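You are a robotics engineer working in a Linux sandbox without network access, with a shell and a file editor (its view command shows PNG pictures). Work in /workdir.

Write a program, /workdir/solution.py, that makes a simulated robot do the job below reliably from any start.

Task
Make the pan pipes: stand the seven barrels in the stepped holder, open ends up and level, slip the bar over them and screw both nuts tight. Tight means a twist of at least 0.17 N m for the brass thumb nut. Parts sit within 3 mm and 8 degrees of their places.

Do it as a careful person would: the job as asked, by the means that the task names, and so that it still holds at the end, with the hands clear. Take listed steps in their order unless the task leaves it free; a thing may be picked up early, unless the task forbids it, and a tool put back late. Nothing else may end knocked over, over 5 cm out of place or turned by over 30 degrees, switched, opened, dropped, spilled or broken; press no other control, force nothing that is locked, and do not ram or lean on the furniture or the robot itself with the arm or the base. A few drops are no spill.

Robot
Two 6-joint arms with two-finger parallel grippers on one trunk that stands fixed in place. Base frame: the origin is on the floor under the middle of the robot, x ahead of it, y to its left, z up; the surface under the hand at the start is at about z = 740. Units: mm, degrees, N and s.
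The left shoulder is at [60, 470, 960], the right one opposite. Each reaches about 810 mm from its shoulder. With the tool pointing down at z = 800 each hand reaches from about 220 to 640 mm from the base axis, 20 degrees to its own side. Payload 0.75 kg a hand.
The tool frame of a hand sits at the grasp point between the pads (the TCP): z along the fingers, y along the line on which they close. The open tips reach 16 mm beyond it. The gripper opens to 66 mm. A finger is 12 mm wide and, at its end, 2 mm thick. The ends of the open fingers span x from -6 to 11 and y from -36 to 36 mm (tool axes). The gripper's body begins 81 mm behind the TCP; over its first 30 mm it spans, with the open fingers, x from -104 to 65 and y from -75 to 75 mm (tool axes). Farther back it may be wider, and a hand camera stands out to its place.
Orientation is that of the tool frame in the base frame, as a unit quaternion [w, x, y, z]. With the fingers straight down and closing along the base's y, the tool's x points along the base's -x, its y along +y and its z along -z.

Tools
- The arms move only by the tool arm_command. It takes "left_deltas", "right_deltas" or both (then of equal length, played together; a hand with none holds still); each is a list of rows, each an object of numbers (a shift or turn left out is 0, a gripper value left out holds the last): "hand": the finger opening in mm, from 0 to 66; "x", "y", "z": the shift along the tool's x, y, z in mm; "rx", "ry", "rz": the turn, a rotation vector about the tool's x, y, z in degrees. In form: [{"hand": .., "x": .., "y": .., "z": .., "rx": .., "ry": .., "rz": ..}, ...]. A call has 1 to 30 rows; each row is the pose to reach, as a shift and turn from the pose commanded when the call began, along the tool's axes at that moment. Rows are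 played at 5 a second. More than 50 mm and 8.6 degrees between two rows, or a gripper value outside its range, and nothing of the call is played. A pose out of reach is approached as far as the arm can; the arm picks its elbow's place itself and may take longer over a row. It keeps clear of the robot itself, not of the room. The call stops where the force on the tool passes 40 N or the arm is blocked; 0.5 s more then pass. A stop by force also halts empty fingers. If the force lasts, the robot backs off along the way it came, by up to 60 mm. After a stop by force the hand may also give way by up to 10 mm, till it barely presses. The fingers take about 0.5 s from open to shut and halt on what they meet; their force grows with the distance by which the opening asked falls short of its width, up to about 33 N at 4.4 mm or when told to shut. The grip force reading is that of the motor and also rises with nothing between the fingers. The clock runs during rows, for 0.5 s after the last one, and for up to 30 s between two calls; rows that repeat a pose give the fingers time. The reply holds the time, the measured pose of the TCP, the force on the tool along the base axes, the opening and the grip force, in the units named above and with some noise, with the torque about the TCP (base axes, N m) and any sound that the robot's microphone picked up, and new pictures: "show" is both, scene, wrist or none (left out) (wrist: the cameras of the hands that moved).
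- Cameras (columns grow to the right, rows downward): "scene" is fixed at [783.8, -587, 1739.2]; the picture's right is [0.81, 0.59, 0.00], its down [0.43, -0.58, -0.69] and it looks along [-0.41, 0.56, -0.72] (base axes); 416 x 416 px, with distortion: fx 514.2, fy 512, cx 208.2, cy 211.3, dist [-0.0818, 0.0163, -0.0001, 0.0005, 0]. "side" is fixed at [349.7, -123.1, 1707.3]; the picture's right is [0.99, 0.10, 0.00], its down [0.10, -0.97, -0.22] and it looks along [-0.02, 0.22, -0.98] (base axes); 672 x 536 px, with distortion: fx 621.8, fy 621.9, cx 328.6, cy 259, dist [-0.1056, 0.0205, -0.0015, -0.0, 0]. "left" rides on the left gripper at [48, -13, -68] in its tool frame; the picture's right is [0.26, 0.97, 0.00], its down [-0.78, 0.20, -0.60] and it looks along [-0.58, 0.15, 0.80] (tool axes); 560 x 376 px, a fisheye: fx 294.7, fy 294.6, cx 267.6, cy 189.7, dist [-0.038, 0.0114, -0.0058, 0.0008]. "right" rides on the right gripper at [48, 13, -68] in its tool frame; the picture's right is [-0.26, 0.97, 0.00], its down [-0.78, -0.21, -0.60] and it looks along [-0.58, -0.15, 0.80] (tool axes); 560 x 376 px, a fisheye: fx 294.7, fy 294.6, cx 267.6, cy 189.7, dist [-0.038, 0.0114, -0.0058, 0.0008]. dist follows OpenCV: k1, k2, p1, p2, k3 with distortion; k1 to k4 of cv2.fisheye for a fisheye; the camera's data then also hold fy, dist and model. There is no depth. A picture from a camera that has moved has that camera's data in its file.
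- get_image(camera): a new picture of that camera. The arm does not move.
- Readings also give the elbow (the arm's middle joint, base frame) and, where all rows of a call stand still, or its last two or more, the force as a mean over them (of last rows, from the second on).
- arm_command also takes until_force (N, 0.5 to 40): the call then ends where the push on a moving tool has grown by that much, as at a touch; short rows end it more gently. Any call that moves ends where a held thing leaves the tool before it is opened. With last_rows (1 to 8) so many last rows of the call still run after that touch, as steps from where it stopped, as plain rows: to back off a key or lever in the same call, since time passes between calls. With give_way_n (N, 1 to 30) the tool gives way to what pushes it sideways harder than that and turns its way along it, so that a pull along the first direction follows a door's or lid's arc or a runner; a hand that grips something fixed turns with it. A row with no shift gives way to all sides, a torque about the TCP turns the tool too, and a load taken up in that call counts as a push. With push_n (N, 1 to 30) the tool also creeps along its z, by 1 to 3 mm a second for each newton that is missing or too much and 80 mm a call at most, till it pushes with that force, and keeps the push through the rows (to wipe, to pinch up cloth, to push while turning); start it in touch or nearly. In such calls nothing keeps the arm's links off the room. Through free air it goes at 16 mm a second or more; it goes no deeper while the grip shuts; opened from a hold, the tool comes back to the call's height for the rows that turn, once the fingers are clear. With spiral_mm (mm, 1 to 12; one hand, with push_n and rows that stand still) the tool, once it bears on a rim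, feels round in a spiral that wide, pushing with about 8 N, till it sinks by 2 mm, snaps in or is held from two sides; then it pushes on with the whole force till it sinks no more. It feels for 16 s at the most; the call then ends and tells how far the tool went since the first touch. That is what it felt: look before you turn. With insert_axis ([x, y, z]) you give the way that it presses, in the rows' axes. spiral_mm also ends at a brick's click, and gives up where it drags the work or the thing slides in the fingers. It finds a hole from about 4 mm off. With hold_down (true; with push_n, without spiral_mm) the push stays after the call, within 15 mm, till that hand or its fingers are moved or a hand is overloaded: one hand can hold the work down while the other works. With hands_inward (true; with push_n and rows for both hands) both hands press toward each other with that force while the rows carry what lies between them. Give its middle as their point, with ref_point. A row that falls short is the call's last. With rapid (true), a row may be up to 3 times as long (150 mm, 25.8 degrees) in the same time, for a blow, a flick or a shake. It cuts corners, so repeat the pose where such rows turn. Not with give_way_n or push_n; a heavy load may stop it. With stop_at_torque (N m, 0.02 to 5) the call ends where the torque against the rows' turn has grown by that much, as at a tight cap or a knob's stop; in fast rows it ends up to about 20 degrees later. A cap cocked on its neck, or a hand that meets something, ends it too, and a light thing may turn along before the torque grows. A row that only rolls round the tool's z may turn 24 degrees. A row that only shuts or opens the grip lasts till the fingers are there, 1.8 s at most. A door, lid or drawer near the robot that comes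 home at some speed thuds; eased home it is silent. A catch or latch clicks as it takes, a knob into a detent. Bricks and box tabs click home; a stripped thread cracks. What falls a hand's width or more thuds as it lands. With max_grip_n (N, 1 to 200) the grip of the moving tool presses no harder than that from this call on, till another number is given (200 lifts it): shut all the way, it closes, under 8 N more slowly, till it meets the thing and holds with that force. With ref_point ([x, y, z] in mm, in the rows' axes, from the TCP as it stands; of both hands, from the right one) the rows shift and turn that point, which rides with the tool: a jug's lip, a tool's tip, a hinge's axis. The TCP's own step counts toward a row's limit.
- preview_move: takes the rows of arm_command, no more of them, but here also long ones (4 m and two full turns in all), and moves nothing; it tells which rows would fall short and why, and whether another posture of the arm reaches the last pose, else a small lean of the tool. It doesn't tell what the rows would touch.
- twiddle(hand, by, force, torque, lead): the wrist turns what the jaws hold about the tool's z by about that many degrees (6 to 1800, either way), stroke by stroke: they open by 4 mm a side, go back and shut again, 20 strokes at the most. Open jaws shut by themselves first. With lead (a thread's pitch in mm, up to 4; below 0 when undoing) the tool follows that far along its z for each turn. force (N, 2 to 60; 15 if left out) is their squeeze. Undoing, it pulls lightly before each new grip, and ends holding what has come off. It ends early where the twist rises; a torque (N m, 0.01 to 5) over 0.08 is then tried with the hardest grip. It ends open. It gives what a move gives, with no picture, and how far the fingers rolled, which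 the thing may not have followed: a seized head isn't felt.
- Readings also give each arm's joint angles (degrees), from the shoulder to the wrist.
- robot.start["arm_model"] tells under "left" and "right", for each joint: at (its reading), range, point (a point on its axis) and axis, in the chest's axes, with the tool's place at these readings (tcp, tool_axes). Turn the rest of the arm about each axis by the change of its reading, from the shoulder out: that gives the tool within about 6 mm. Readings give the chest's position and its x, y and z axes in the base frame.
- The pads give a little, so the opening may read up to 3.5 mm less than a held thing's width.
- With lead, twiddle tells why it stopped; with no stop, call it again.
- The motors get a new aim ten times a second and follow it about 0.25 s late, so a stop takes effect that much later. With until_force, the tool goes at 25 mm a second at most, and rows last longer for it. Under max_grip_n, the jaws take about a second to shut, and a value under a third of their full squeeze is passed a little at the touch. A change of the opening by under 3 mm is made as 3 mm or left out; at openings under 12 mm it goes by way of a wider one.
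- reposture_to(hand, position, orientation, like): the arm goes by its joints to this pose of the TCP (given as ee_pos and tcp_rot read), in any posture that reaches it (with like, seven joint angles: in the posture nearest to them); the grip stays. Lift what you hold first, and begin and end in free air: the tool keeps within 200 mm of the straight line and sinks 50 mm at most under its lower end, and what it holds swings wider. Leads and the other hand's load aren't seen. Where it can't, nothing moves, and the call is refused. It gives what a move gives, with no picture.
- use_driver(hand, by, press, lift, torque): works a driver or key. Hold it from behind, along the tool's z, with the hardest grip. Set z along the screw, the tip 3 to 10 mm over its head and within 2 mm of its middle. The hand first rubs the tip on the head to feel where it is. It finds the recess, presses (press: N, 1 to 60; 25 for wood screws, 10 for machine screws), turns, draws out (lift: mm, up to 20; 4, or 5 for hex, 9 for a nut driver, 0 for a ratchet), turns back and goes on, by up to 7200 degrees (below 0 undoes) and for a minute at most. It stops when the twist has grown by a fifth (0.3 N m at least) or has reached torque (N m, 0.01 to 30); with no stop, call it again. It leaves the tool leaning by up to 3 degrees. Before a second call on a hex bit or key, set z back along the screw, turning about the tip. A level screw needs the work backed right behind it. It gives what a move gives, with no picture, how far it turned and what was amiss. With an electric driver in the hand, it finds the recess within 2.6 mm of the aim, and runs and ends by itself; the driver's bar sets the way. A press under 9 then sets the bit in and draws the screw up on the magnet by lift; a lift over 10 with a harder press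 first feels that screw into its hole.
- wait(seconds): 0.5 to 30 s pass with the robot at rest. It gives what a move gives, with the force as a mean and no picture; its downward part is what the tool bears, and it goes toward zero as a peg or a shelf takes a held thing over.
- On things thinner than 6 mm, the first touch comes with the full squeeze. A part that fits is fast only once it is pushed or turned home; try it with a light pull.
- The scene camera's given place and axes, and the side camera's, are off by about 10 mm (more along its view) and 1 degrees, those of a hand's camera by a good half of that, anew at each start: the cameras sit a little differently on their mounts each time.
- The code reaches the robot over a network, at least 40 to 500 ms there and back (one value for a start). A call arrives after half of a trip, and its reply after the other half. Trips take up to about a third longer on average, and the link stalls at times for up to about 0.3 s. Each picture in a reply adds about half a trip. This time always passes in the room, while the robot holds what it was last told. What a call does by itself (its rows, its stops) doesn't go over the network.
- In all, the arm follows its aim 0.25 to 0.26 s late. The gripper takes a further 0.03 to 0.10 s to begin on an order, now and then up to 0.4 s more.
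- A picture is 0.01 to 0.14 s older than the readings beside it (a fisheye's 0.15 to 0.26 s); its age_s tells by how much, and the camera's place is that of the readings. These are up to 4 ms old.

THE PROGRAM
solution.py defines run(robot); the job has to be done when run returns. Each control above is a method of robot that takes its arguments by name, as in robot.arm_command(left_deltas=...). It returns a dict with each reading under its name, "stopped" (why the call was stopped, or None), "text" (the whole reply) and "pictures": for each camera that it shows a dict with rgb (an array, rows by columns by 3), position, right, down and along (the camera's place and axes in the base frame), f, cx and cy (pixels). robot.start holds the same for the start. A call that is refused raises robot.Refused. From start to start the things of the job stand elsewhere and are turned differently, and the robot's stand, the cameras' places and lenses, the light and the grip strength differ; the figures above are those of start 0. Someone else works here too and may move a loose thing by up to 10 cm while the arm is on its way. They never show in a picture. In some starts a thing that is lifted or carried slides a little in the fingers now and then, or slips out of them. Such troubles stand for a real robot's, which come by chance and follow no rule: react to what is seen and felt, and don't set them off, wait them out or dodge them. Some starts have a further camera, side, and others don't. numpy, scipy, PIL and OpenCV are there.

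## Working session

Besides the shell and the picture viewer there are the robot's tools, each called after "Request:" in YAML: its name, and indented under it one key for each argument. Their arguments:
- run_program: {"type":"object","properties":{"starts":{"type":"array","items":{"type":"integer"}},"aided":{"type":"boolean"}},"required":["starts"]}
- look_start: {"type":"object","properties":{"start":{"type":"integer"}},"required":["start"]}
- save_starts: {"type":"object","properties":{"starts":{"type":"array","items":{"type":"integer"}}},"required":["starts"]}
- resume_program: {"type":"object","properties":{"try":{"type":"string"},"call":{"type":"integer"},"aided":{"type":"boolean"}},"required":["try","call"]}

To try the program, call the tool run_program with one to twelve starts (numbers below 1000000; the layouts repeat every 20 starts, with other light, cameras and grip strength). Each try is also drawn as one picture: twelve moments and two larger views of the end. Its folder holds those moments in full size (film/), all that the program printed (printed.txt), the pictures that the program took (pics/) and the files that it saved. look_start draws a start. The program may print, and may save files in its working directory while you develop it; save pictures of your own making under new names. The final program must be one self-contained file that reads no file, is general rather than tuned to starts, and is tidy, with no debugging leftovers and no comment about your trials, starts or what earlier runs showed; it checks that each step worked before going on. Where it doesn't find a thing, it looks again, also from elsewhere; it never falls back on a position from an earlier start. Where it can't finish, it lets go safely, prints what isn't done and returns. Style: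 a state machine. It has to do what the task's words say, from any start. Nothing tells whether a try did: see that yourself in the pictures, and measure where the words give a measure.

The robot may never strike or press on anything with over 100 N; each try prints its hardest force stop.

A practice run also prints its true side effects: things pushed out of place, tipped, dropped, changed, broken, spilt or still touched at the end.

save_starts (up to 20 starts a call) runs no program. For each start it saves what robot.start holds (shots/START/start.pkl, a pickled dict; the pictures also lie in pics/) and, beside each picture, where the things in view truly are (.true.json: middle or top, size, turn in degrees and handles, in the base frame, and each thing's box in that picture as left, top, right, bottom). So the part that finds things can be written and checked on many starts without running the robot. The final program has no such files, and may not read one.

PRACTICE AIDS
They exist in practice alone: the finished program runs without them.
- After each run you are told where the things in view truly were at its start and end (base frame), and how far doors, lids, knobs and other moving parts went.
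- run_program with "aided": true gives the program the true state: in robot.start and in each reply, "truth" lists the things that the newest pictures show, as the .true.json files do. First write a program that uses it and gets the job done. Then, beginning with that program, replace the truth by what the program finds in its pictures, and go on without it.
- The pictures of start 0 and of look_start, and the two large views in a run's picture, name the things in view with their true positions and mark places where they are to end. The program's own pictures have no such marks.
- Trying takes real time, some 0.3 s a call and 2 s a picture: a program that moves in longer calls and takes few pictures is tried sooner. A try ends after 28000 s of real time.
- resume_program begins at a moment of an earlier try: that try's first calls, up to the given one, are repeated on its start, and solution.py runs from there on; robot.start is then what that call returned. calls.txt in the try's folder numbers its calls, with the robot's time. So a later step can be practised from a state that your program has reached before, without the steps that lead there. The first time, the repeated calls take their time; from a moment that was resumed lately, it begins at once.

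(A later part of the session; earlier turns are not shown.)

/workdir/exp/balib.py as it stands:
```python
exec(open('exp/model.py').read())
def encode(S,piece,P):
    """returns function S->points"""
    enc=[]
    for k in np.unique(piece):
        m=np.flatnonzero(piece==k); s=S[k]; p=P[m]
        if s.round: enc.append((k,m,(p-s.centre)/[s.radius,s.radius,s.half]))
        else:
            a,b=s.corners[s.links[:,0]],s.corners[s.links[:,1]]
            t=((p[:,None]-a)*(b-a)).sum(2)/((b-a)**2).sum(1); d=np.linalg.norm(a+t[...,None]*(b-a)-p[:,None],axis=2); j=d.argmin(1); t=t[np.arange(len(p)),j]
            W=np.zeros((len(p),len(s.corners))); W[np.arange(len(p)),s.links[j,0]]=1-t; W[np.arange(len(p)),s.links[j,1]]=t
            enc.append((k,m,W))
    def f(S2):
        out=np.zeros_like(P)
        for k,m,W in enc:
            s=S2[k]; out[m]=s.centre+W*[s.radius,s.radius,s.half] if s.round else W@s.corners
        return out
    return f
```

```bash
cd /workdir; ls; ls src exp runs; cat src/geo.py src/kin.py
```

```text
dump.py
exp
pics
runs
shots
solution.py
src
start0
up.py
v
exp:
a1.py
a2.py
a3.py
a4.py
a5.py
ba0.py
ba1.pkl
ba1.py
balib.py
base.py
bf.py
bf2.py
e1.py
e2.py
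e3.py
e4.py
e5.py
g0.py
k0.py
k1.py
model.py
mounts.pkl
tb.py
views.pkl
views2.pkl

runs:
002_start0
003_start5
003_start6
003_start7
004_start5
005_start1
005_start10
005_start2
005_start8
006_start1

src:
geo.py
kin.py
kit.py
track.py
import numpy as np, cv2, math
from scipy.spatial.transform import Rotation

def unit(v):
    v = np.asarray(v, float)
    return v / np.maximum(np.linalg.norm(v, axis=-1, keepdims=True), 1e-12)
def rot(vec): return Rotation.from_rotvec(vec).as_matrix()
def rotvec(m): return Rotation.from_matrix(m).as_rotvec()
def frame(r=None, p=(0,0,0)):
    t = np.eye(4); t[:3,3] = p
    if r is not None: t[:3,:3] = r
    return t
def inv(t): return frame(t[:3,:3].T, -t[:3,:3].T @ t[:3,3])
def apply(t, p): return np.asarray(p, float) @ t[:3,:3].T + t[:3,3]
def twist(x): return frame(rot(x[3:]), x[:3])

class View:
    def __init__(self, pic):
        self.rgb = np.asarray(pic['rgb'], np.float32)
        self.f = np.array([pic['f'], pic.get('fy', pic['f'])]); self.c = np.array([pic['cx'], pic['cy']])
        self.k = np.array(pic['dist'], float); self.fish = pic['model'] == 'fisheye'
        u, _, vt = np.linalg.svd(np.array([pic['right'], pic['down'], pic['along']], float).T)
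        self.given = frame(u @ vt, pic['position'])
    def project(self, p):
        k = self.k
        if self.fish:
            r = np.maximum(np.hypot(p[...,0], p[...,1]), 1e-9); a = np.arctan2(r, p[...,2]); s = a*a
            d = a*(1+s*(k[0]+s*(k[1]+s*(k[2]+s*k[3]))))
            return p[...,:2]*(d/r)[...,None]*self.f + self.c
        x, y = p[...,0]/p[...,2], p[...,1]/p[...,2]; s = x*x+y*y; g = 1+s*(k[0]+s*(k[1]+s*k[4]))
        return np.stack([x*g+2*k[2]*x*y+k[3]*(s+2*x*x), y*g+k[2]*(s+2*y*y)+2*k[3]*x*y], -1)*self.f + self.c
    def rays(self, uv):
        q = (np.asarray(uv, float)-self.c)/self.f; k = self.k
        if self.fish:
            d = np.maximum(np.linalg.norm(q, axis=-1), 1e-9); a = d.copy()
            for _ in range(6):
                s = a*a; a = d/(1+s*(k[0]+s*(k[1]+s*(k[2]+s*k[3]))))
            return np.concatenate([q*(np.sin(a)/d)[...,None], np.cos(a)[...,None]], -1)
        p = np.concatenate([q, np.ones(q.shape[:-1]+(1,))], -1)
        for _ in range(6): p[...,:2] += q-(self.project(p)-self.c)/self.f
        return unit(p)
    def sees(self, p):
        uv = self.project(p); size = np.array(self.rgb.shape[1::-1])
        return (p[..., 2] > 5) & (uv > 5).all(-1) & (uv < size - 6).all(-1) & (np.arccos(unit(p)[..., 2]) < (.98 if self.fish else .8))
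class Chain:
    def __init__(self, model, chest):
        used = [i for i, a in enumerate(model['axis']) if np.linalg.norm(a) > .5]
        self.used = used
        self.zero = np.radians(model['at'])[used]
        self.limits = np.radians(model['range'])[used]
        self.axes = unit(np.array(model['axis'])[used])
        self.points = np.array(model['point'])[used] + chest
        u, _, vt = np.linalg.svd(np.array(model['tool_axes']).T)
        self.tool = frame(u @ vt, np.array(model['tcp']) + chest)
    def forward(self, q):
        turns = Rotation.from_rotvec(self.axes * (q - self.zero)[:, None]).as_matrix()
        t, axes, points = np.eye(4), [], []
        for r, a, p in zip(turns, self.axes, self.points):
            axes.append(t[:3, :3] @ a); points.append(apply(t, p))
            t = t @ frame(r, p - r @ p)
        t = t @ self.tool
        axes, points = np.array(axes), np.array(points)
        return t, np.vstack([np.cross(axes, t[:3, 3] - points).T, axes.T]), points
    def solve(self, goal, q):
        for _ in range(30):
            t, jac, _ = self.forward(q)
            e = np.r_[goal[:3, 3] - t[:3, 3], rotvec(goal[:3, :3] @ t[:3, :3].T)]
            if np.abs(e[:3]).max() < 1e-3 and np.abs(e[3:]).max() < 1e-5: return q
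            d = np.linalg.solve(jac, e)
            q = q + d * min(1, .4 / np.abs(d).max())
        return None
def pose_of(o, h):
    w, x, y, z = o[h + '_tcp_rot']
    return frame(Rotation.from_quat([x, y, z, w]).as_matrix(), o[h + '_ee_pos'])
```

```bash
cd /workdir; cat src/track.py src/kit.py
```

```text
PAINT = {'table': (190, 188, 150), 'board': (85, 115, 130), 'ply': (160, 152, 112), 'block': (130, 108, 76),
         'bar': (140, 112, 85), 'hole': (38, 34, 22), 'steel': (150, 155, 160), 'label': (205, 215, 212),
         'finger': (42, 46, 44), 'brass': (150, 128, 35), 'pink': (165, 100, 135), 'purple': (85, 42, 120),
         'blue': (30, 62, 150), 'green': (28, 110, 50), 'yellow': (150, 135, 25), 'orange': (160, 85, 28),
         'red': (135, 38, 34)}
PAINTS = list(PAINT)
SHADES = np.log(np.array(list(PAINT.values()), float) + 8)


class Solid:
    """A convex piece: a polyhedron given by its corners, or a cylinder along z."""

    def __init__(self, paint, corners=None, centre=None, radius=0, half=0, traced=True):
        self.paint, self.traced = PAINTS.index(paint), traced
        self.round = corners is None
        if self.round:
            self.centre, self.radius, self.half = np.array(centre, float), radius, half
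            self.reach = math.hypot(radius, half)
            return
        self.corners = np.array(corners, float)
        self.centre = self.corners.mean(0)
        self.reach = np.linalg.norm(self.corners - self.centre, axis=1).max()
        n = len(self.corners) // 2
        ring = [(i, (i + 1) % n) for i in range(n)]
        self.links = np.array(ring + [(a + n, b + n) for a, b in ring] + [(i, i + n) for i in range(n)])
        a, b, c = self.corners[np.array([(0, 1, 2), (n, n + 1, n + 2)] + [(i, j, j + n) for i, j in ring]).T]
        normals = unit(np.cross(b - a, c - a))
        self.normals = normals * np.sign(((a - self.centre) * normals).sum(1))[:, None]
        self.offsets = (a * self.normals).sum(1)

    def hit(self, eye, rays):
        """Distance at which each ray enters the solid; inf where it misses."""
        if self.round:
            o = eye - self.centre
            a = np.maximum((rays[:, :2] ** 2).sum(1), 1e-12)
            b = rays[:, :2] @ o[:2]
            disc = b * b - a * (o[:2] @ o[:2] - self.radius ** 2)
            root = np.sqrt(np.maximum(disc, 0))
            caps = (np.array([-self.half, self.half]) - o[2]) / (rays[:, 2:] + 1e-12)
            near = np.maximum((-b - root) / a, caps.min(1))
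            far = np.where(disc > 0, np.minimum((-b + root) / a, caps.max(1)), -np.inf)
        else:
            slope = rays @ self.normals.T + 1e-12
            at = (self.offsets - self.normals @ eye) / slope
            near, far = np.where(slope < 0, at, -np.inf).max(1), np.where(slope > 0, at, np.inf).min(1)
        return np.where((near < far) & (near > 0), near, np.inf)

    def outline(self, eye, pitch):
        """Points and directions along the solid's edges, about pitch radians apart as seen from eye."""
        step = max(pitch * np.linalg.norm(self.centre - eye), .5)
        points, tangents = [], []
        if self.round:
            n = max(8, int(2 * math.pi * self.radius / step))
            a = (np.arange(n) + .5) * 2 * math.pi / n
            ring = np.stack([np.cos(a), np.sin(a), 0 * a], 1)
            for z in ([self.half] if self.half < .1 else [self.half, -self.half]):
                points.append(self.centre + ring * self.radius + [0, 0, z])
                tangents.append(np.cross([0, 0, 1.], ring))
            o = eye - self.centre
            ends = []
            if math.hypot(o[0], o[1]) > self.radius * 1.05 and self.half >= .1:
                for side in (-1, 1):
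                    a = math.atan2(o[1], o[0]) + side * math.acos(self.radius / math.hypot(o[0], o[1]))
                    p = self.centre + self.radius * np.array([math.cos(a), math.sin(a), 0])
                    ends.append((p - [0, 0, self.half], p + [0, 0, self.half]))
        else:
            ends = self.corners[self.links]
        for a, b in ends:
            n = max(1, min(48, int(np.linalg.norm(b - a) / step)))
            points.append(a + ((np.arange(n) + .5) / n)[:, None] * (b - a))
            tangents.append(np.tile(unit(b - a), (n, 1)))
        return np.vstack(points), np.vstack(tangents)


def box(paint, xs, ys, zs, traced=True):
    ring = [(xs[0], ys[0]), (xs[1], ys[0]), (xs[1], ys[1]), (xs[0], ys[1])]
    return Solid(paint, [(x, y, z) for z in zs for x, y in ring], traced=traced)


def cylinder(paint, x, y, zs, radius, traced=True):
    return Solid(paint, centre=(x, y, (zs[0] + zs[1]) / 2), radius=radius, half=(zs[1] - zs[0]) / 2, traced=traced)


def opening(x, y, z, radius, traced=True):
    return cylinder('hole', x, y, (z - .03, z + .03), radius, traced)


def cast(parts, rays):
    """Depth, paint and part index of the first thing on each camera ray. A part is (pose in the camera, solids)."""
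    depth, paint, owner = np.full(len(rays), np.inf), np.zeros(len(rays), int), np.full(len(rays), -1)
    for index, (pose, solids) in enumerate(parts):
        eye, local = inv(pose)[:3, 3], rays @ pose[:3, :3]
        for solid in solids:
            way = solid.centre - eye
            gap = way @ way - solid.reach ** 2
            near = np.flatnonzero(local @ way > math.sqrt(gap)) if gap > 0 else np.arange(len(rays))
            if len(near):
                at = solid.hit(eye, local[near])
                first = at < depth[near]
                near = near[first]
                depth[near], paint[near], owner[near] = at[first], solid.paint, index
    return depth, paint, owner


def sample(image, uv):
    flat = uv.reshape(len(uv), -1, 2).astype(np.float32)
    values = cv2.remap(image, flat[..., 0], flat[..., 1], cv2.INTER_LINEAR, borderMode=cv2.BORDER_REPLICATE)
    return values.reshape(uv.shape[:-1] + image.shape[2:])


class Edges:
    """Visible edge points of some parts, with the colour step to be expected across each."""

    def __init__(self, view, parts, wanted, pitch=.016):
        points, tangents, owners, pieces = [], [], [], []
        for index in wanted:
            pose, solids = parts[index]
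            for number, solid in enumerate(solids):
                if solid.traced:
                    p, t = solid.outline(inv(pose)[:3, 3], pitch)
                    points.append(apply(pose, p))
                    tangents.append(t @ pose[:3, :3].T)
                    owners.append(np.full(len(p), index))
                    pieces.append(np.full(len(p), number))
        self.point, tangent = np.vstack(points), np.vstack(tangents)
        self.owner, self.piece = np.concatenate(owners), np.concatenate(pieces)
        self.pixel = view.project(self.point)
        along = unit(view.project(self.point + tangent * .1) - self.pixel)
        self.normal = along[:, ::-1] * [1, -1]
        self.keep(view.sees(self.point))
        self.keep(cast(parts, unit(self.point))[0] > np.linalg.norm(self.point, axis=1) - .6)
        across = self.pixel[:, None] + self.normal[:, None] * np.array([-3, -.6, .6, 3])[:, None]
        _, paint, owner = (a.reshape(-1, 4) for a in cast(parts, view.rays(across.reshape(-1, 2))))
        self.paints = paint[:, 1:3]
        step = SHADES[paint[:, 1]] - SHADES[paint[:, 2]]
        dark = np.isin(self.paints, [PAINTS.index('hole'), PAINTS.index('finger')]).any(1)
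        self.weights = unit(step - np.where(dark, 0, .85)[:, None] * step.mean(1, keepdims=True))
        self.contrast = (step * self.weights).sum(1)
        clean = (paint[:, 0] == paint[:, 1]) & (paint[:, 2] == paint[:, 3])
        own = (owner[:, 1:3] == self.owner[:, None]).any(1)
        self.keep(clean & own & (self.contrast > .2) & (paint != PAINTS.index('steel')).all(1))

    def keep(self, which):
        for name, values in vars(self).items():
            setattr(self, name, values[which])

    def search(self, view, reach):
        """Offset along each normal of the matching step in the picture, and whether there is one."""
        if not len(self.point):
            return np.zeros(0), np.zeros(0, bool)
        steps = np.arange(-reach - 3, reach + 3.01, .5)
        line = self.pixel[:, None] + self.normal[:, None] * steps[:, None]
        side = self.normal[:, None, ::-1] * [1.3, -1.3]
        colours = sum(sample(view.rgb, line + k * side) for k in (-1, 0, 1)) / 3
        shade = (np.log(colours + 8) * self.weights[:, None]).sum(2)
        drop = (shade[:, 3:-9] - shade[:, 9:-3]) / self.contrast[:, None]
        rows = np.arange(len(drop))
        best = (np.minimum(drop, 1 + .1 * drop) * np.exp(-.5 * (steps[6:-6] / (reach * 1.2)) ** 2)).argmax(1)
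        found = (drop[rows, best] > .25) & (best > 0) & (best < drop.shape[1] - 1)
        near = colours[rows[:, None], best[:, None] + np.arange(13)]
        mix = (near * (near[:, :2].sum(1) - near[:, -2:].sum(1))[:, None]).sum(2)
        slope = mix[:, :-2] - mix[:, 2:]
        slope = np.maximum(slope - .4 * slope.max(1, keepdims=True), 0) + 1e-9
        return steps[best + 6] + slope @ np.arange(-2.5, 2.6, .5) / slope.sum(1), found

    def slopes(self, view):
        """How each point's offset along its normal changes as the point moves in the camera's frame."""
        moved = view.project(self.point[:, None] + np.eye(3) * .01) - self.pixel[:, None]
        return (moved * self.normal[:, None]).sum(2) / .01
TABLE_Z = 740.0
BOARD_TOP, BOARD_HALF = 11.0, (110, 260)
BARRELS = {'pink': (58.3, 60, -220), 'purple': (65.4, 0, 190), 'blue': (73.4, -60, 130), 'green': (82.4, 60, 220),
           'yellow': (87.3, 60, -160), 'orange': (98.0, 0, -190), 'red': (110.0, 60, 160)}
BARREL_RADIUS, SOCKET_TOP = 6.0, 29.0
HOLDER_AT, BAR_AT = (45, 0, 0), (-50, -20, 19)
HOLE_PITCH, STEP_PLUS_LENGTH, POST_TOP, STUD_TOP, STUD_Y = 17.0, 155.7, 102.0, 122.0, 88.0
BAR_THICK, NUT_HEIGHT, NUT_COLLAR, NUT_RADIUS = 8.0, 14.0, 4.0, 12.0


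def hole_mouth(name):
    return np.array([0, (list(BARRELS).index(name) - 3) * HOLE_PITCH, STEP_PLUS_LENGTH - BARRELS[name][0]])


def board_solids():
    (x, y), top = BOARD_HALF, BOARD_TOP
    solids = [box('board', (-x, x), (-y, y), (top - .5, top)),
              box('table', (.1 - x, x - .1), (.1 - y, y - .1), (0, top - .5), False),
              box('label', (-105.3, -90.9), (-55, 55), (top, top + .2)),
              box('block', (19.6, 70.4), (-11.8, 11.8), (top, 36))]
    for s in (-1, 1):
        solids += [box('block', (19.6, 70.4), (s * 70.7, s * 112.4), (top, 36)),
                   box('block', (-69.8, -30.2), (s * 70 - 23.7, s * 70 - 16.3), (top, 19))]
    return solids + [box('block', (x - 13.4, x + 13.4), (y - 13.4, y + 13.4), (top, SOCKET_TOP))
                     for _, x, y in BARRELS.values()]


def holder_solids():
    solids = []
    for s in (-1, 1):
        solids += [box('ply', (-13, 13), (s * 59.6, s * 99.9), (BOARD_TOP, POST_TOP)),
                   cylinder('steel', 0, s * STUD_Y, (POST_TOP, STUD_TOP), 3, False)]
    for name in BARRELS:
        _, y, z = hole_mouth(name)
        solids += [box('ply', (-13, 13), (y - HOLE_PITCH / 2, y + HOLE_PITCH / 2), (BOARD_TOP, z)), opening(0, y, z, 6.2)]
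    return solids


def bar_solids():
    solids = []
    for s in (-1, 1):
        solids += [box('bar', (-13.8, 13.8), (s * 60.2, s * 99.8), (0, BAR_THICK)),
                   box('bar', (s * 7.5, s * 13.8), (-60.2, 60.2), (0, BAR_THICK)),
                   opening(0, s * STUD_Y, BAR_THICK, 3.6)]
    return solids


def barrel_solids(name):
    length = BARRELS[name][0]
    return [cylinder(name, 0, 0, (0, length), BARREL_RADIUS - .1), opening(0, 0, length, 4.7, False)]


def nut_solids():
    return [cylinder('brass', 0, 0, (NUT_COLLAR, NUT_HEIGHT), NUT_RADIUS), cylinder('brass', 0, 0, (0, NUT_COLLAR), 6.5),
            opening(0, 0, NUT_HEIGHT, 3), opening(0, 0, 0, 3, False)]


def yawed(angle, place=(0, 0, 0)):
    return frame(rot([0, 0, angle]), place)


def board_guesses(view):
    """The two likeliest poses of the board in the base frame, from its blue outline in one picture."""
    cell, centre, half = 8.0, np.array([420.0, 50.0]), 75
    grid = np.stack(np.meshgrid(*[np.arange(-half, half + 1) * cell] * 2), -1)
    shade = cv2.GaussianBlur(np.log(view.rgb + 8), (0, 0), 1)
    blue = shade[..., 2] - shade[..., 0]
    x, y = np.meshgrid(np.arange(-18, 19) * cell, np.arange(-37, 38) * cell)
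    outside = np.maximum(abs(x) - BOARD_HALF[0], abs(y) - BOARD_HALF[1])
    inner, outer = (outside < -6) & (outside > -30), (outside > 6) & (outside < 30)
    pattern = (inner / inner.sum() - outer / outer.sum()).astype(np.float32)
    best = (-np.inf,)
    for angle in np.radians(np.arange(-90, 90, 3)):
        plane = yawed(angle, [*centre, TABLE_Z + BOARD_TOP])
        points = apply(inv(view.given) @ plane, np.dstack([grid, 0 * grid[..., 0]]))
        seen = view.sees(points)
        values = sample(blue, view.project(points))
        if seen.sum() < 200:
            continue
        flat = np.clip(values - np.percentile(values[seen], 15) - .3, -.25, .25) * seen
        _, score, _, (i, j) = cv2.minMaxLoc(cv2.matchTemplate(flat.astype(np.float32), pattern, cv2.TM_CCORR))
        if score > best[0]:
            best = (score, plane @ frame(None, [*grid[j + 37, i + 18], -BOARD_TOP]))
    return [best[1], best[1] @ yawed(math.pi)] if len(best) > 1 else []
```

```bash
cd /workdir; cat exp/base.py exp/model.py; cat exp/e5.py
```

```text
import pickle
np.set_printoptions(suppress=True,precision=2,linewidth=200)
def Rz(d): return rot([0,0,math.radians(d)])
DOWN=np.diag([-1.,1,-1])
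class X:
    def __init__(s,robot):
        s.r=robot; s.last=robot.start; s.log=[('start',{},robot.start)]
        s.cmd={h:pose_of(s.last,h) for h in ('left','right')}
        s.ch={h:Chain(robot.start['arm_model'][h],np.array([0,0,960.])) for h in s.cmd}
        s.cmds=[dict(s.cmd)]
    def call(s,name,**k):
        o=getattr(s.r,name)(**k); s.log.append((name,k,o)); s.cmds.append(dict(s.cmd))
        if 'left_ee_pos' in o: s.last={**s.last,**o}
        return o
    def q(s,h): return s.ch[h].solve(pose_of(s.last,h),np.radians(s.last[h+'_joint angles'])[s.ch[h].used])
    def rows(s,h,Ts,hand=None):
        rows=[]
        for T in Ts:
            D=inv(s.cmd[h])@T
            r=dict(zip(('x','y','z','rx','ry','rz'),map(float,np.r_[D[:3,3],np.degrees(rotvec(D[:3,:3]))])))
            if hand is not None: r['hand']=hand
            rows.append(r)
        s.cmd[h]=Ts[-1]
        return rows
    def go(s,h,p,R=None,hand=None,step=30,hold=1,**k):
        A=s.cmd[h]; R=A[:3,:3] if R is None else R; p=np.array(p,float)
        d=p-A[:3,3]; w=rotvec(R@A[:3,:3].T)
        n=max(1,math.ceil(np.linalg.norm(d)/step),math.ceil(np.degrees(np.linalg.norm(w))/8))
        Ts=[frame(rot(w*i/n)@A[:3,:3],A[:3,3]+d*i/n) for i in list(range(1,n+1))+[n]*hold]
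        o=s.call('arm_command',**{h+'_deltas':s.rows(h,Ts,hand)},**k)
        if 'reach' in o['text'] or o['stopped']: print(h,p,[l for l in o['text'].split('\n') if 'reach' in l],o['stopped'])
        return o
    def goq(s,h,qs,**k):
        return s.call('arm_command',**{h+'_deltas':s.rows(h,[s.ch[h].forward(q)[0] for q in qs])},**k)
    def save(s): pickle.dump(s.log,open('log.pkl','wb')); pickle.dump(s.cmds,open('cmds.pkl','wb'))
import sys; sys.path.insert(0,'/workdir/src')
for f in ('geo','kin','track'): exec(open(f'/workdir/src/{f}.py').read())
import pickle
np.set_printoptions(suppress=True,precision=2,linewidth=200)
BAR={'pink':(58,60,-220),'purple':(65,0,190),'blue':(73,-60,130),'green':(82,60,220),'yellow':(87,60,-160),'orange':(98,0,-190),'red':(110,60,160)}
P0=dict(bx=110,by=260,bz=11,sock=13,sockz=27,sockr=7,ebx=25,eby0=72,eby1=112,mbx=25,mby=12,blz=36,batx=20,baty=70,batw=4,barx=14,bary=100,barz=27,slotx=6.8,sloty=59,barh=88,barr=3.5,
  hx=13,hy=100,post=63,postz=104,pitch=18,hr=6.6,rad=6,rin=4.7,labx0=-106,labx1=-90,laby=55,
  **{f's{i}':157-v[0] for i,v in enumerate(BAR.values())},**{f'l{i}':v[0] for i,v in enumerate(BAR.values())},
  fa0=3,fa1=17,ft0=1,ft1=22,fb0=3,fb1=17)
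def fingers(p,w):
    out=[]
    for s in (-1,1):
        c=[(x,s*(w/2+y),z) for z,a,t in ((16,p['fa0'],p['ft0']),(-30,p['fa1'],p['ft1'])) for x,y in ((-a,0),(a,0),(a,t),(-a,t))]
        out.append(Solid('finger',c))
    return out
def kit(p):
    S=[box('board',(-p['bx'],p['bx']),(-p['by'],p['by']),(p['bz']-.5,p['bz'])),box('table',(-p['bx']+.1,p['bx']-.1),(-p['by']+.1,p['by']-.1),(0,p['bz']-.5),False),box('label',(p['labx0'],p['labx1']),(-p['laby'],p['laby']),(p['bz'],p['bz']+.2))]
    z=(p['bz'],p['blz'])
    for s in (-1,1):
        S.append(box('block',(45-p['ebx'],45+p['ebx']),(s*p['eby0'],s*p['eby1']),z))
        S.append(box('block',(-50-p['batx'],-50+p['batx']),(-20+s*p['baty']-p['batw'],-20+s*p['baty']+p['batw']),(11,19)))
        S.append(box('bar',(-50-p['barx'],-50+p['barx']),(-20+s*p['sloty'],-20+s*p['bary']),(19,p['barz'])))
        S.append(box('bar',(-50+s*p['slotx'],-50+s*p['barx']),(-20-p['sloty'],-20+p['sloty']),(19,p['barz'])))
        S.append(opening(-50,-20+s*p['barh'],p['barz'],p['barr']))
        S.append(box('ply',(45-p['hx'],45+p['hx']),(s*p['post'],s*p['hy']),(11,p['postz'])))
        S.append(cylinder('steel',45,s*88,(p['postz'],122),3,False))
    S.append(box('block',(45-p['mbx'],45+p['mbx']),(-p['mby'],p['mby']),z))
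    for i,(n,(l,x,y)) in enumerate(BAR.items()):
        a=p['sock']; yy=(i-3)*p['pitch']; l=p[f'l{i}']
        S.append(box('block',(x-a,x+a),(y-a,y+a),(11,p['sockz'])))
        S.append(cylinder(n,x,y,(11,11+l),p['rad'])); S.append(opening(x,y,11+l,p['rin'],False))
        S.append(box('ply',(45-p['hx'],45+p['hx']),(yy-p['pitch']/2,yy+p['pitch']/2),(11,p[f's{i}'])))
        S.append(opening(45,yy,p[f's{i}'],p['hr']))
    return S
def fmask(w):
    out=[]
    for s in (-1,1):
        out.append(Solid('steel',[(x,s*(w/2+y),z) for z,a,t in ((22,9,7),(-30,24,40),) for x,y in ((-a,-4),(a,-4),(a,t),(-a,t))],traced=False))
        out.append(Solid('steel',[(x,s*(w/2+y),z) for z,a,t in ((-18,22,50),(-75,32,55),) for x,y in ((-a,-4),(a,-4),(a,t),(-a,t))],traced=False))
    return out
def coarse(v,parts,idx=0,span=8):
    E=Edges(v,parts,[idx],.03); img=cv2.GaussianBlur(np.log(v.rgb+8),(0,0),2)
    g=np.radians(np.arange(-span,span+.1,1.)); R=np.array([(a,b,c) for a in g for b in g for c in g[::2]])
    best=[]
    for r in np.array_split(R,20):
        uv=v.project(np.einsum('rij,nj->rni',Rotation.from_rotvec(r).as_matrix(),E.point))
        d=((sample(img,uv-E.normal*4)-sample(img,uv+E.normal*4))*E.weights).sum(2)/E.contrast
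        best.append(np.clip(d,-.6,.6).mean(1))
    return frame(rot(R[np.concatenate(best).argmax()]))@parts[idx][0]
def refine(v,parts,idx=0,reaches=(12,8,5,3,3)):
    parts=list(parts); T0=parts[idx][0]
    for reach in reaches:
        E=Edges(v,parts,[idx]); off,ok=E.search(v,reach); g=E.slopes(v)
        J=np.hstack([g,np.cross(E.point,g)])[ok]; r=off[ok]; x=np.zeros(6)
        for it in range(8):
            e=r-J@x; s=max(reach*.6*.7**it,reach*.15,.5); w=1/(1+(e/s)**2)**2
            x=np.linalg.solve(J.T@(J*w[:,None])+np.diag([.01]*3+[100]*3),J.T@(w*r))
        parts[idx]=(twist(x)@parts[idx][0],parts[idx][1])
    return parts[idx][0],E,off,ok
def overlay(v,E,off,ok,s=3):
    im=cv2.resize(v.rgb[...,::-1].astype(np.uint8),None,fx=s,fy=s,interpolation=cv2.INTER_CUBIC)
    for p,n,o,k in zip(E.pixel,E.normal,off,ok):
        a=tuple(((p+.5)*s-.5).round().astype(int)); b=tuple(((p+n*o+.5)*s-.5).round().astype(int))
        if k: cv2.line(im,a,b,(0,255,255),1)
        cv2.circle(im,a,1,(0,255,0) if k and abs(o)<.8 else (0,0,255),-1)
    return im
def run(robot):
    x=X(robot); h='left'; tags=[]
    def tag(t): tags.append((len(x.log)-1,t))
    try:
        x.go('right',[330,-330,1050],DOWN)
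        x.cmd[h]=frame(DOWN,[430,120,920]); o=x.call('reposture_to',hand=h,position=[430,120,920],orientation=[0,0,1,0],like=x.last[h+'_joint angles']); tag('repost'); print(o['text'][-300:])
        q0=x.ch[h].solve(x.cmd[h],x.q(h)); u=np.radians([1,1,-1,1,1,1])
        for i in range(5): x.goq(h,[q0]*10); tag('hold')
        for w in (44,20,66): x.go(h,x.cmd[h][:3,3],hand=w,hold=4); tag('grip')
        for a in list(range(1,16))+list(range(14,-16,-1)): x.goq(h,[q0+u*.1*a*[.7,1.4,1,.7,.7,.7]]); tag('stair')
        q=q0-u*1.5*[.7,1.4,1,.7,.7,.7]
        for s in (1,1,1,1,1,-1,-1,-1,-1,-1):
            x.goq(h,[q+s*u*k/10 for k in range(1,11)]); q=q+s*u; tag('ramp')
        amp=np.radians([.6,1.4,1.0,.6,.6,.6])*[1,1,-1,1,1,1]; rng=np.random.default_rng(0)
        for n,rep in ((14,1),(7,2),(28,1)):
          for i in range(5):
            qq=q0+np.radians(rng.normal(size=6)*.5)
            x.goq(h,[qq+amp*(-1)**k*(1-k/n) for k in range(n) for _ in range(rep)]+[qq]); tag(f'dither{n}')
    finally:
        x.save(); pickle.dump(tags,open('tags.pkl','wb'))
```

View /workdir/start0/pics/000_scene.png

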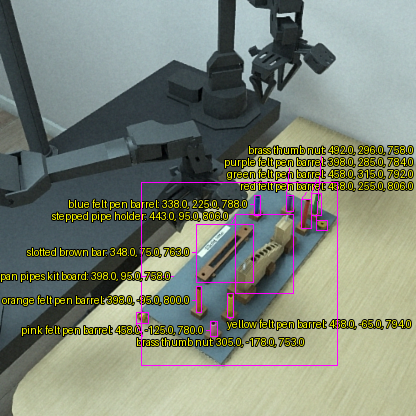

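View /workdir/start0/pics/000_right.png

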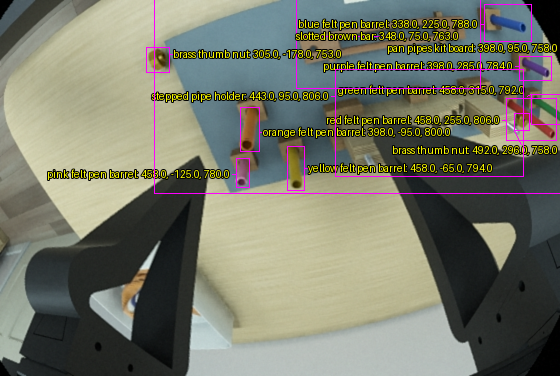

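```bash
cd /workdir; cat exp/bf2.py exp/a5.py exp/a2.py; cat shots/0/pics/000_side.true.json | head -c 3500; ls shots/0/pics
```

```text
exec(open('exp/balib.py').read())
D=pickle.load(open('exp/views2.pkl','rb')); MM=pickle.load(open('exp/mounts.pkl','rb'))
G=[]
for (d,h),M in MM.items():
    V=[x for x in D if x['d']==d and x['h']==h][:4]
    G.append(dict(name=d+h,vs=[(View(x['pic']),x['w'],x) for x in V],M=M,M0=M,Mg=V[0]['M']))
p=dict(zt=16,xa0=5,xb0=-5,y0=0,t0=1.4,xa1=13,xb1=-13,y1=1,t1=19,xo1=13,xo0=5)
def fingers(p,w):
    return [Solid('finger',[(x,s*(w/2+y),z) for z,ring in ((p['zt'],((p['xb0'],p['y0']),(p['xa0'],p['y0']),(p['xo0'],p['t0']),(p['xb0'],p['t0']))),(-30,((p['xb1'],p['y1']),(p['xa1'],p['y1']),(p['xo1'],p['t1']),(p['xb1'],p['t1'])))) for x,y in ring]) for s in (-1,1)]
def knuckle(w): return [Solid('steel',[(x,s*(w/2+y),z) for z in (-18,-75) for x,y in ((-30,8),(27,8),(27,55),(-30,55))],traced=False) for s in (-1,1)]
def fe(v,M,S,w):
    E=Edges(v,[(M,S+knuckle(w))],[0],.012); P=apply(inv(M),E.point); E.keep(P[:,2]>-25); return E
for g in G:
    a=np.arange(-6,6.1,1.5); sh=np.array([(x,y,z) for x in a for y in a for z in a]); best=[]
    for roll in np.radians(np.arange(-4,4.1,1)):
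        sc=0; M=g['M']@frame(rot([0,0,roll]))
        for v,w,o in g['vs'][:3]:
            E=fe(v,M,fingers(p,w),w); img=cv2.GaussianBlur(np.log(v.rgb+8),(0,0),2)
            uv=v.project(E.point[None]+sh[:,None]); sc=sc+np.clip(((sample(img,uv-E.normal*4)-sample(img,uv+E.normal*4))*E.weights).sum(2)/E.contrast,-.6,.6).mean(1)
        best.append((sc.max(),roll,sc.argmax()))
    b=max(best); g['M']=frame(None,sh[b[2]])@g['M']@frame(rot([0,0,b[1]]))
names=[k for k in p if k not in('xo0',)]
for it,reach in enumerate((12,12,8,8,8,5,5,5,4,4,3,3,3,3,3)):
    H=np.eye(len(names))*.5; gg=np.zeros(len(H)); keep=[]; res=[]
    for g in G:
        A=[];J=[];r=[]
        for v,w,o in g['vs']:
            S=fingers(p,w); E=fe(v,g['M'],S,w); off,ok=E.search(v,reach); E.keep(ok); r.append(off[ok]); Gs=E.slopes(v)
            P=apply(inv(g['M']),E.point); f=encode(S,E.piece,P); P=f(S); Gt=Gs@g['M'][:3,:3]
            A.append(np.stack([((f(fingers({**p,k:p[k]+.1},w))-P)*Gt).sum(1)/.1 for k in names],1)); J.append(np.hstack([Gt,np.cross(P,Gt)]))
        A=np.vstack(A);J=np.vstack(J);r=np.concatenate(r); w=1/(1+(r/(reach*.4))**2)**2
        e=inv(g['M0'])@g['M']; e=np.r_[e[:3,3],rotvec(e[:3,:3])]; I=np.diag([3,3,1,1e5,1e5,1e2])*(.3 if it<4 else 3)
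        Hc=np.linalg.inv(J.T@(J*w[:,None])+I); B=A.T@(J*w[:,None]); gc=J.T@(w*r)-I@e
        H+=A.T@(A*w[:,None])-B@Hc@B.T; gg+=A.T@(w*r)-B@Hc@gc; res.append(r); keep.append((Hc,gc,B))
    x=np.linalg.solve(H,gg)
    for k,a in zip(names,x): p[k]+=a
    p['xo0']=p['xa0']
    for d,(Hc,gc,B) in zip(G,keep): d['M']=d['M']@twist(Hc@(gc-B.T@x))
print(it,np.median(abs(np.concatenate(res))).round(2),{k:round(float(p[k]),2) for k in names})
ims=[]
for g in G:
    e=inv(g['M0'])@g['M']; A,B=inv(g['M']),inv(g['Mg']); print(g['name'],e[:3,3],np.degrees(rotvec(e[:3,:3])),'vs given',A[:3,3]-B[:3,3],np.degrees(rotvec(A[:3,:3]@B[:3,:3].T)))
for g in G[:2]:
    for v,w,o in g['vs'][::3]:
        E=fe(v,g['M'],fingers(p,w),w); v2=View(o['pic']); v2.rgb=np.clip((v.rgb/255)**.6*290,0,255); ims.append(overlay(v2,E,*E.search(v,6),2)[160:,160:-160])
cv2.imwrite('v/a.png',np.vstack([np.hstack(ims[:2]),np.hstack(ims[2:])]))
exec(open('exp/model.py').read())
def fuse(ch,o,h):
    q=np.radians(o[h+'_joint angles'])[ch.used]; T=pose_of(o,h); F,J,_=ch.forward(q)
    e=np.r_[T[:3,3]-F[:3,3],rotvec(T[:3,:3]@F[:3,:3].T)]; W=np.diag([1/.1**2]*3+[1/np.radians(.04)**2]*3)
    return q+np.linalg.solve(J.T@W@J+np.eye(6)/np.radians(.04)**2,J.T@W@e)
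d=sys.argv[1]; h='left'; L=pickle.load(open(d+'/log.pkl','rb')); C=pickle.load(open(d+'/cmds.pkl','rb'))
ch=Chain(L[0][2]['arm_model'][h],np.array([0,0,960.])); prev=None
for i,t in pickle.load(open(d+'/tags.pkl','rb')):
    o=L[i][2]; q=fuse(ch,o,h); qc=ch.solve(C[i][h],q); prev=q if prev is None else prev
    f=lambda a:' '.join(f'{v:4.0f}' for v in np.degrees(a)*100)
    if len(sys.argv)<3 or t.startswith(tuple(sys.argv[2:])): print(t.ljust(8),f(qc-q),'|',f(q-prev))
    prev=q
exec(open('exp/model.py').read())
from scipy.optimize import least_squares
D=pickle.load(open('exp/views2.pkl','rb')); out={}
def grav(ch,q):
    T,J,P=ch.forward(q); ax=J[3:].T; ms=[((P[1]+P[2])/2,1.,1),((P[2]+P[4])/2,1.,2),(P[5],1.,4)]
    return np.array([sum(m*np.cross(c-P[j],[0,0,-1])@ax[j] for c,m,l in ms if l>=j) for j in range(6)])/1000
for d in sorted({x['d'] for x in D}):
  for h in ('right','left'):
    V=[x for x in D if x['d']==d and x['h']==h and x['score']>.7]
    if len(V)<15: continue
    ch=Chain(V[0]['model'],np.array([0,0,960.])); G=[grav(ch,x['q']) for x in V]
    print(d,h,len(V),'given mount spread',np.std([inv(x['M'])[:3,3] for x in V],0))
    M0=inv(V[0]['M'])
    for name,mask in (('off',[1,0,0]),('off+grav',[1,1,0]),('off+grav+backlash',[1,1,1])):
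        def f(z):
            r=[]
            for x,g in zip(V,G):
                q=x['q']+np.radians(z[6:12]+mask[1]*z[12:18]*g+mask[2]*z[18:24]*np.tanh(np.degrees(x['qc']-x['q']-np.radians([0,-.8,.3,0,0,0]))/.15))
                C=ch.forward(q)[0]@M0@twist(np.r_[z[:3],np.radians(z[3:6])]); e=inv(C)@x['K']@inv(x['T'])
                r+=[e[:3,3],rotvec(e[:3,:3])*200]
            return np.r_[np.concatenate(r),z*.02]
        r=least_squares(f,np.zeros(24)); e=r.fun[:-24].reshape(-1,6); z=r.x
        print('  ',name,'rms',np.sqrt((e**2).mean(0)),'mount',z[:6],'off',z[6:12],z[12:18] if mask[1] else '',z[18:] if mask[2] else '')
    out[d,h]=inv(M0@twist(np.r_[z[:3],np.radians(z[3:6])]))
pickle.dump(out,open('exp/mounts.pkl','wb'))
{"time_s": 0.0, "things": [{"name": "red felt pen barrel", "centre": [458.0, 255.0, 806.0], "size": [12.0, 12.0, 110.0], "yaw": -90.0, "tilt": 0, "foot_top_z": [751.0, 861.0], "box": [423, 140, 440, 171]}, {"name": "orange felt pen barrel", "centre": [398.0, -95.0, 800.0], "size": [12.0, 12.0, 98.0], "yaw": -90.0, "tilt": 0, "foot_top_z": [751.0, 849.0], "box": [363, 378, 376, 388]}, {"name": "yellow felt pen barrel", "centre": [458.0, -65.0, 794.0], "size": [12.0, 12.0, 87.0], "yaw": -90.0, "tilt": 0, "foot_top_z": [751.0, 838.0], "box": [405, 361, 420, 372]}, {"name": "green felt pen barrel", "centre": [458.0, 315.0, 792.0], "size": [12.0, 12.0, 82.0], "yaw": -90.0, "tilt": 0, "foot_top_z": [751.0, 833.0], "box": [425, 112, 439, 137]}, {"name": "blue felt pen barrel", "centre": [338.0, 225.0, 788.0], "size": [12.0, 12.0, 73.0], "yaw": -90.0, "tilt": 0, "foot_top_z": [751.0, 824.0], "box": [346, 160, 356, 180]}, {"name": "purple felt pen barrel", "centre": [398.0, 285.0, 784.0], "size": [12.0, 12.0, 65.0], "yaw": -90.0, "tilt": 0, "foot_top_z":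 [751.0, 816.0], "box": [387, 130, 398, 150]}, {"name": "pink felt pen barrel", "centre": [458.0, -125.0, 780.0], "size": [12.0, 12.0, 58.0], "yaw": -90.0, "tilt": 0, "foot_top_z": [751.0, 809.0], "box": [402, 404, 414, 413]}, {"name": "slotted brown bar", "centre": [348.0, 75.0, 763.0], "size": [200.0, 28.0, 8.0], "yaw": -90.0, "tilt": 0, "foot_top_z": [759.0, 767.0], "box": [339, 206, 362, 272]}, {"name": "brass thumb nut", "centre": [492.0, 296.0, 758.0], "size": [24.0, 24.0, 14.0], "yaw": 108.0, "tilt": 0, "foot_top_z": [751.0, 765.0], "box": [440, 140, 457, 156]}, {"name": "brass thumb nut", "centre": [305.0, -178.0, 753.0], "size": [24.0, 24.0, 14.0], "yaw": 2.0, "tilt": 90, "foot_top_z": [738.0, 767.0], "box": [291, 427, 308, 438]}, {"name": "stepped pipe holder", "centre": [443.0, 95.0, 806.0], "size": [200.0, 26.0, 111.0], "yaw": -90.0, "tilt": 0, "foot_top_z": [751.0, 862.0], "box": [396, 185, 429, 317]}, {"name": "pan pipes kit board", "centre": [398.0, 95.0, 758.0], "size": [520.0, 220.0, 36.0], "yaw": -90.0, "tilt": 0, "foot_top_z": [740.0, 776.0], "box": [289, 105, 459, 439]}]}000_left.json
000_left.png
000_left.true.json
000_right.json
000_right.png
000_right.true.json
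000_scene.json
000_scene.png
000_scene.true.json
000_side.json
000_side.png
000_side.true.json
```

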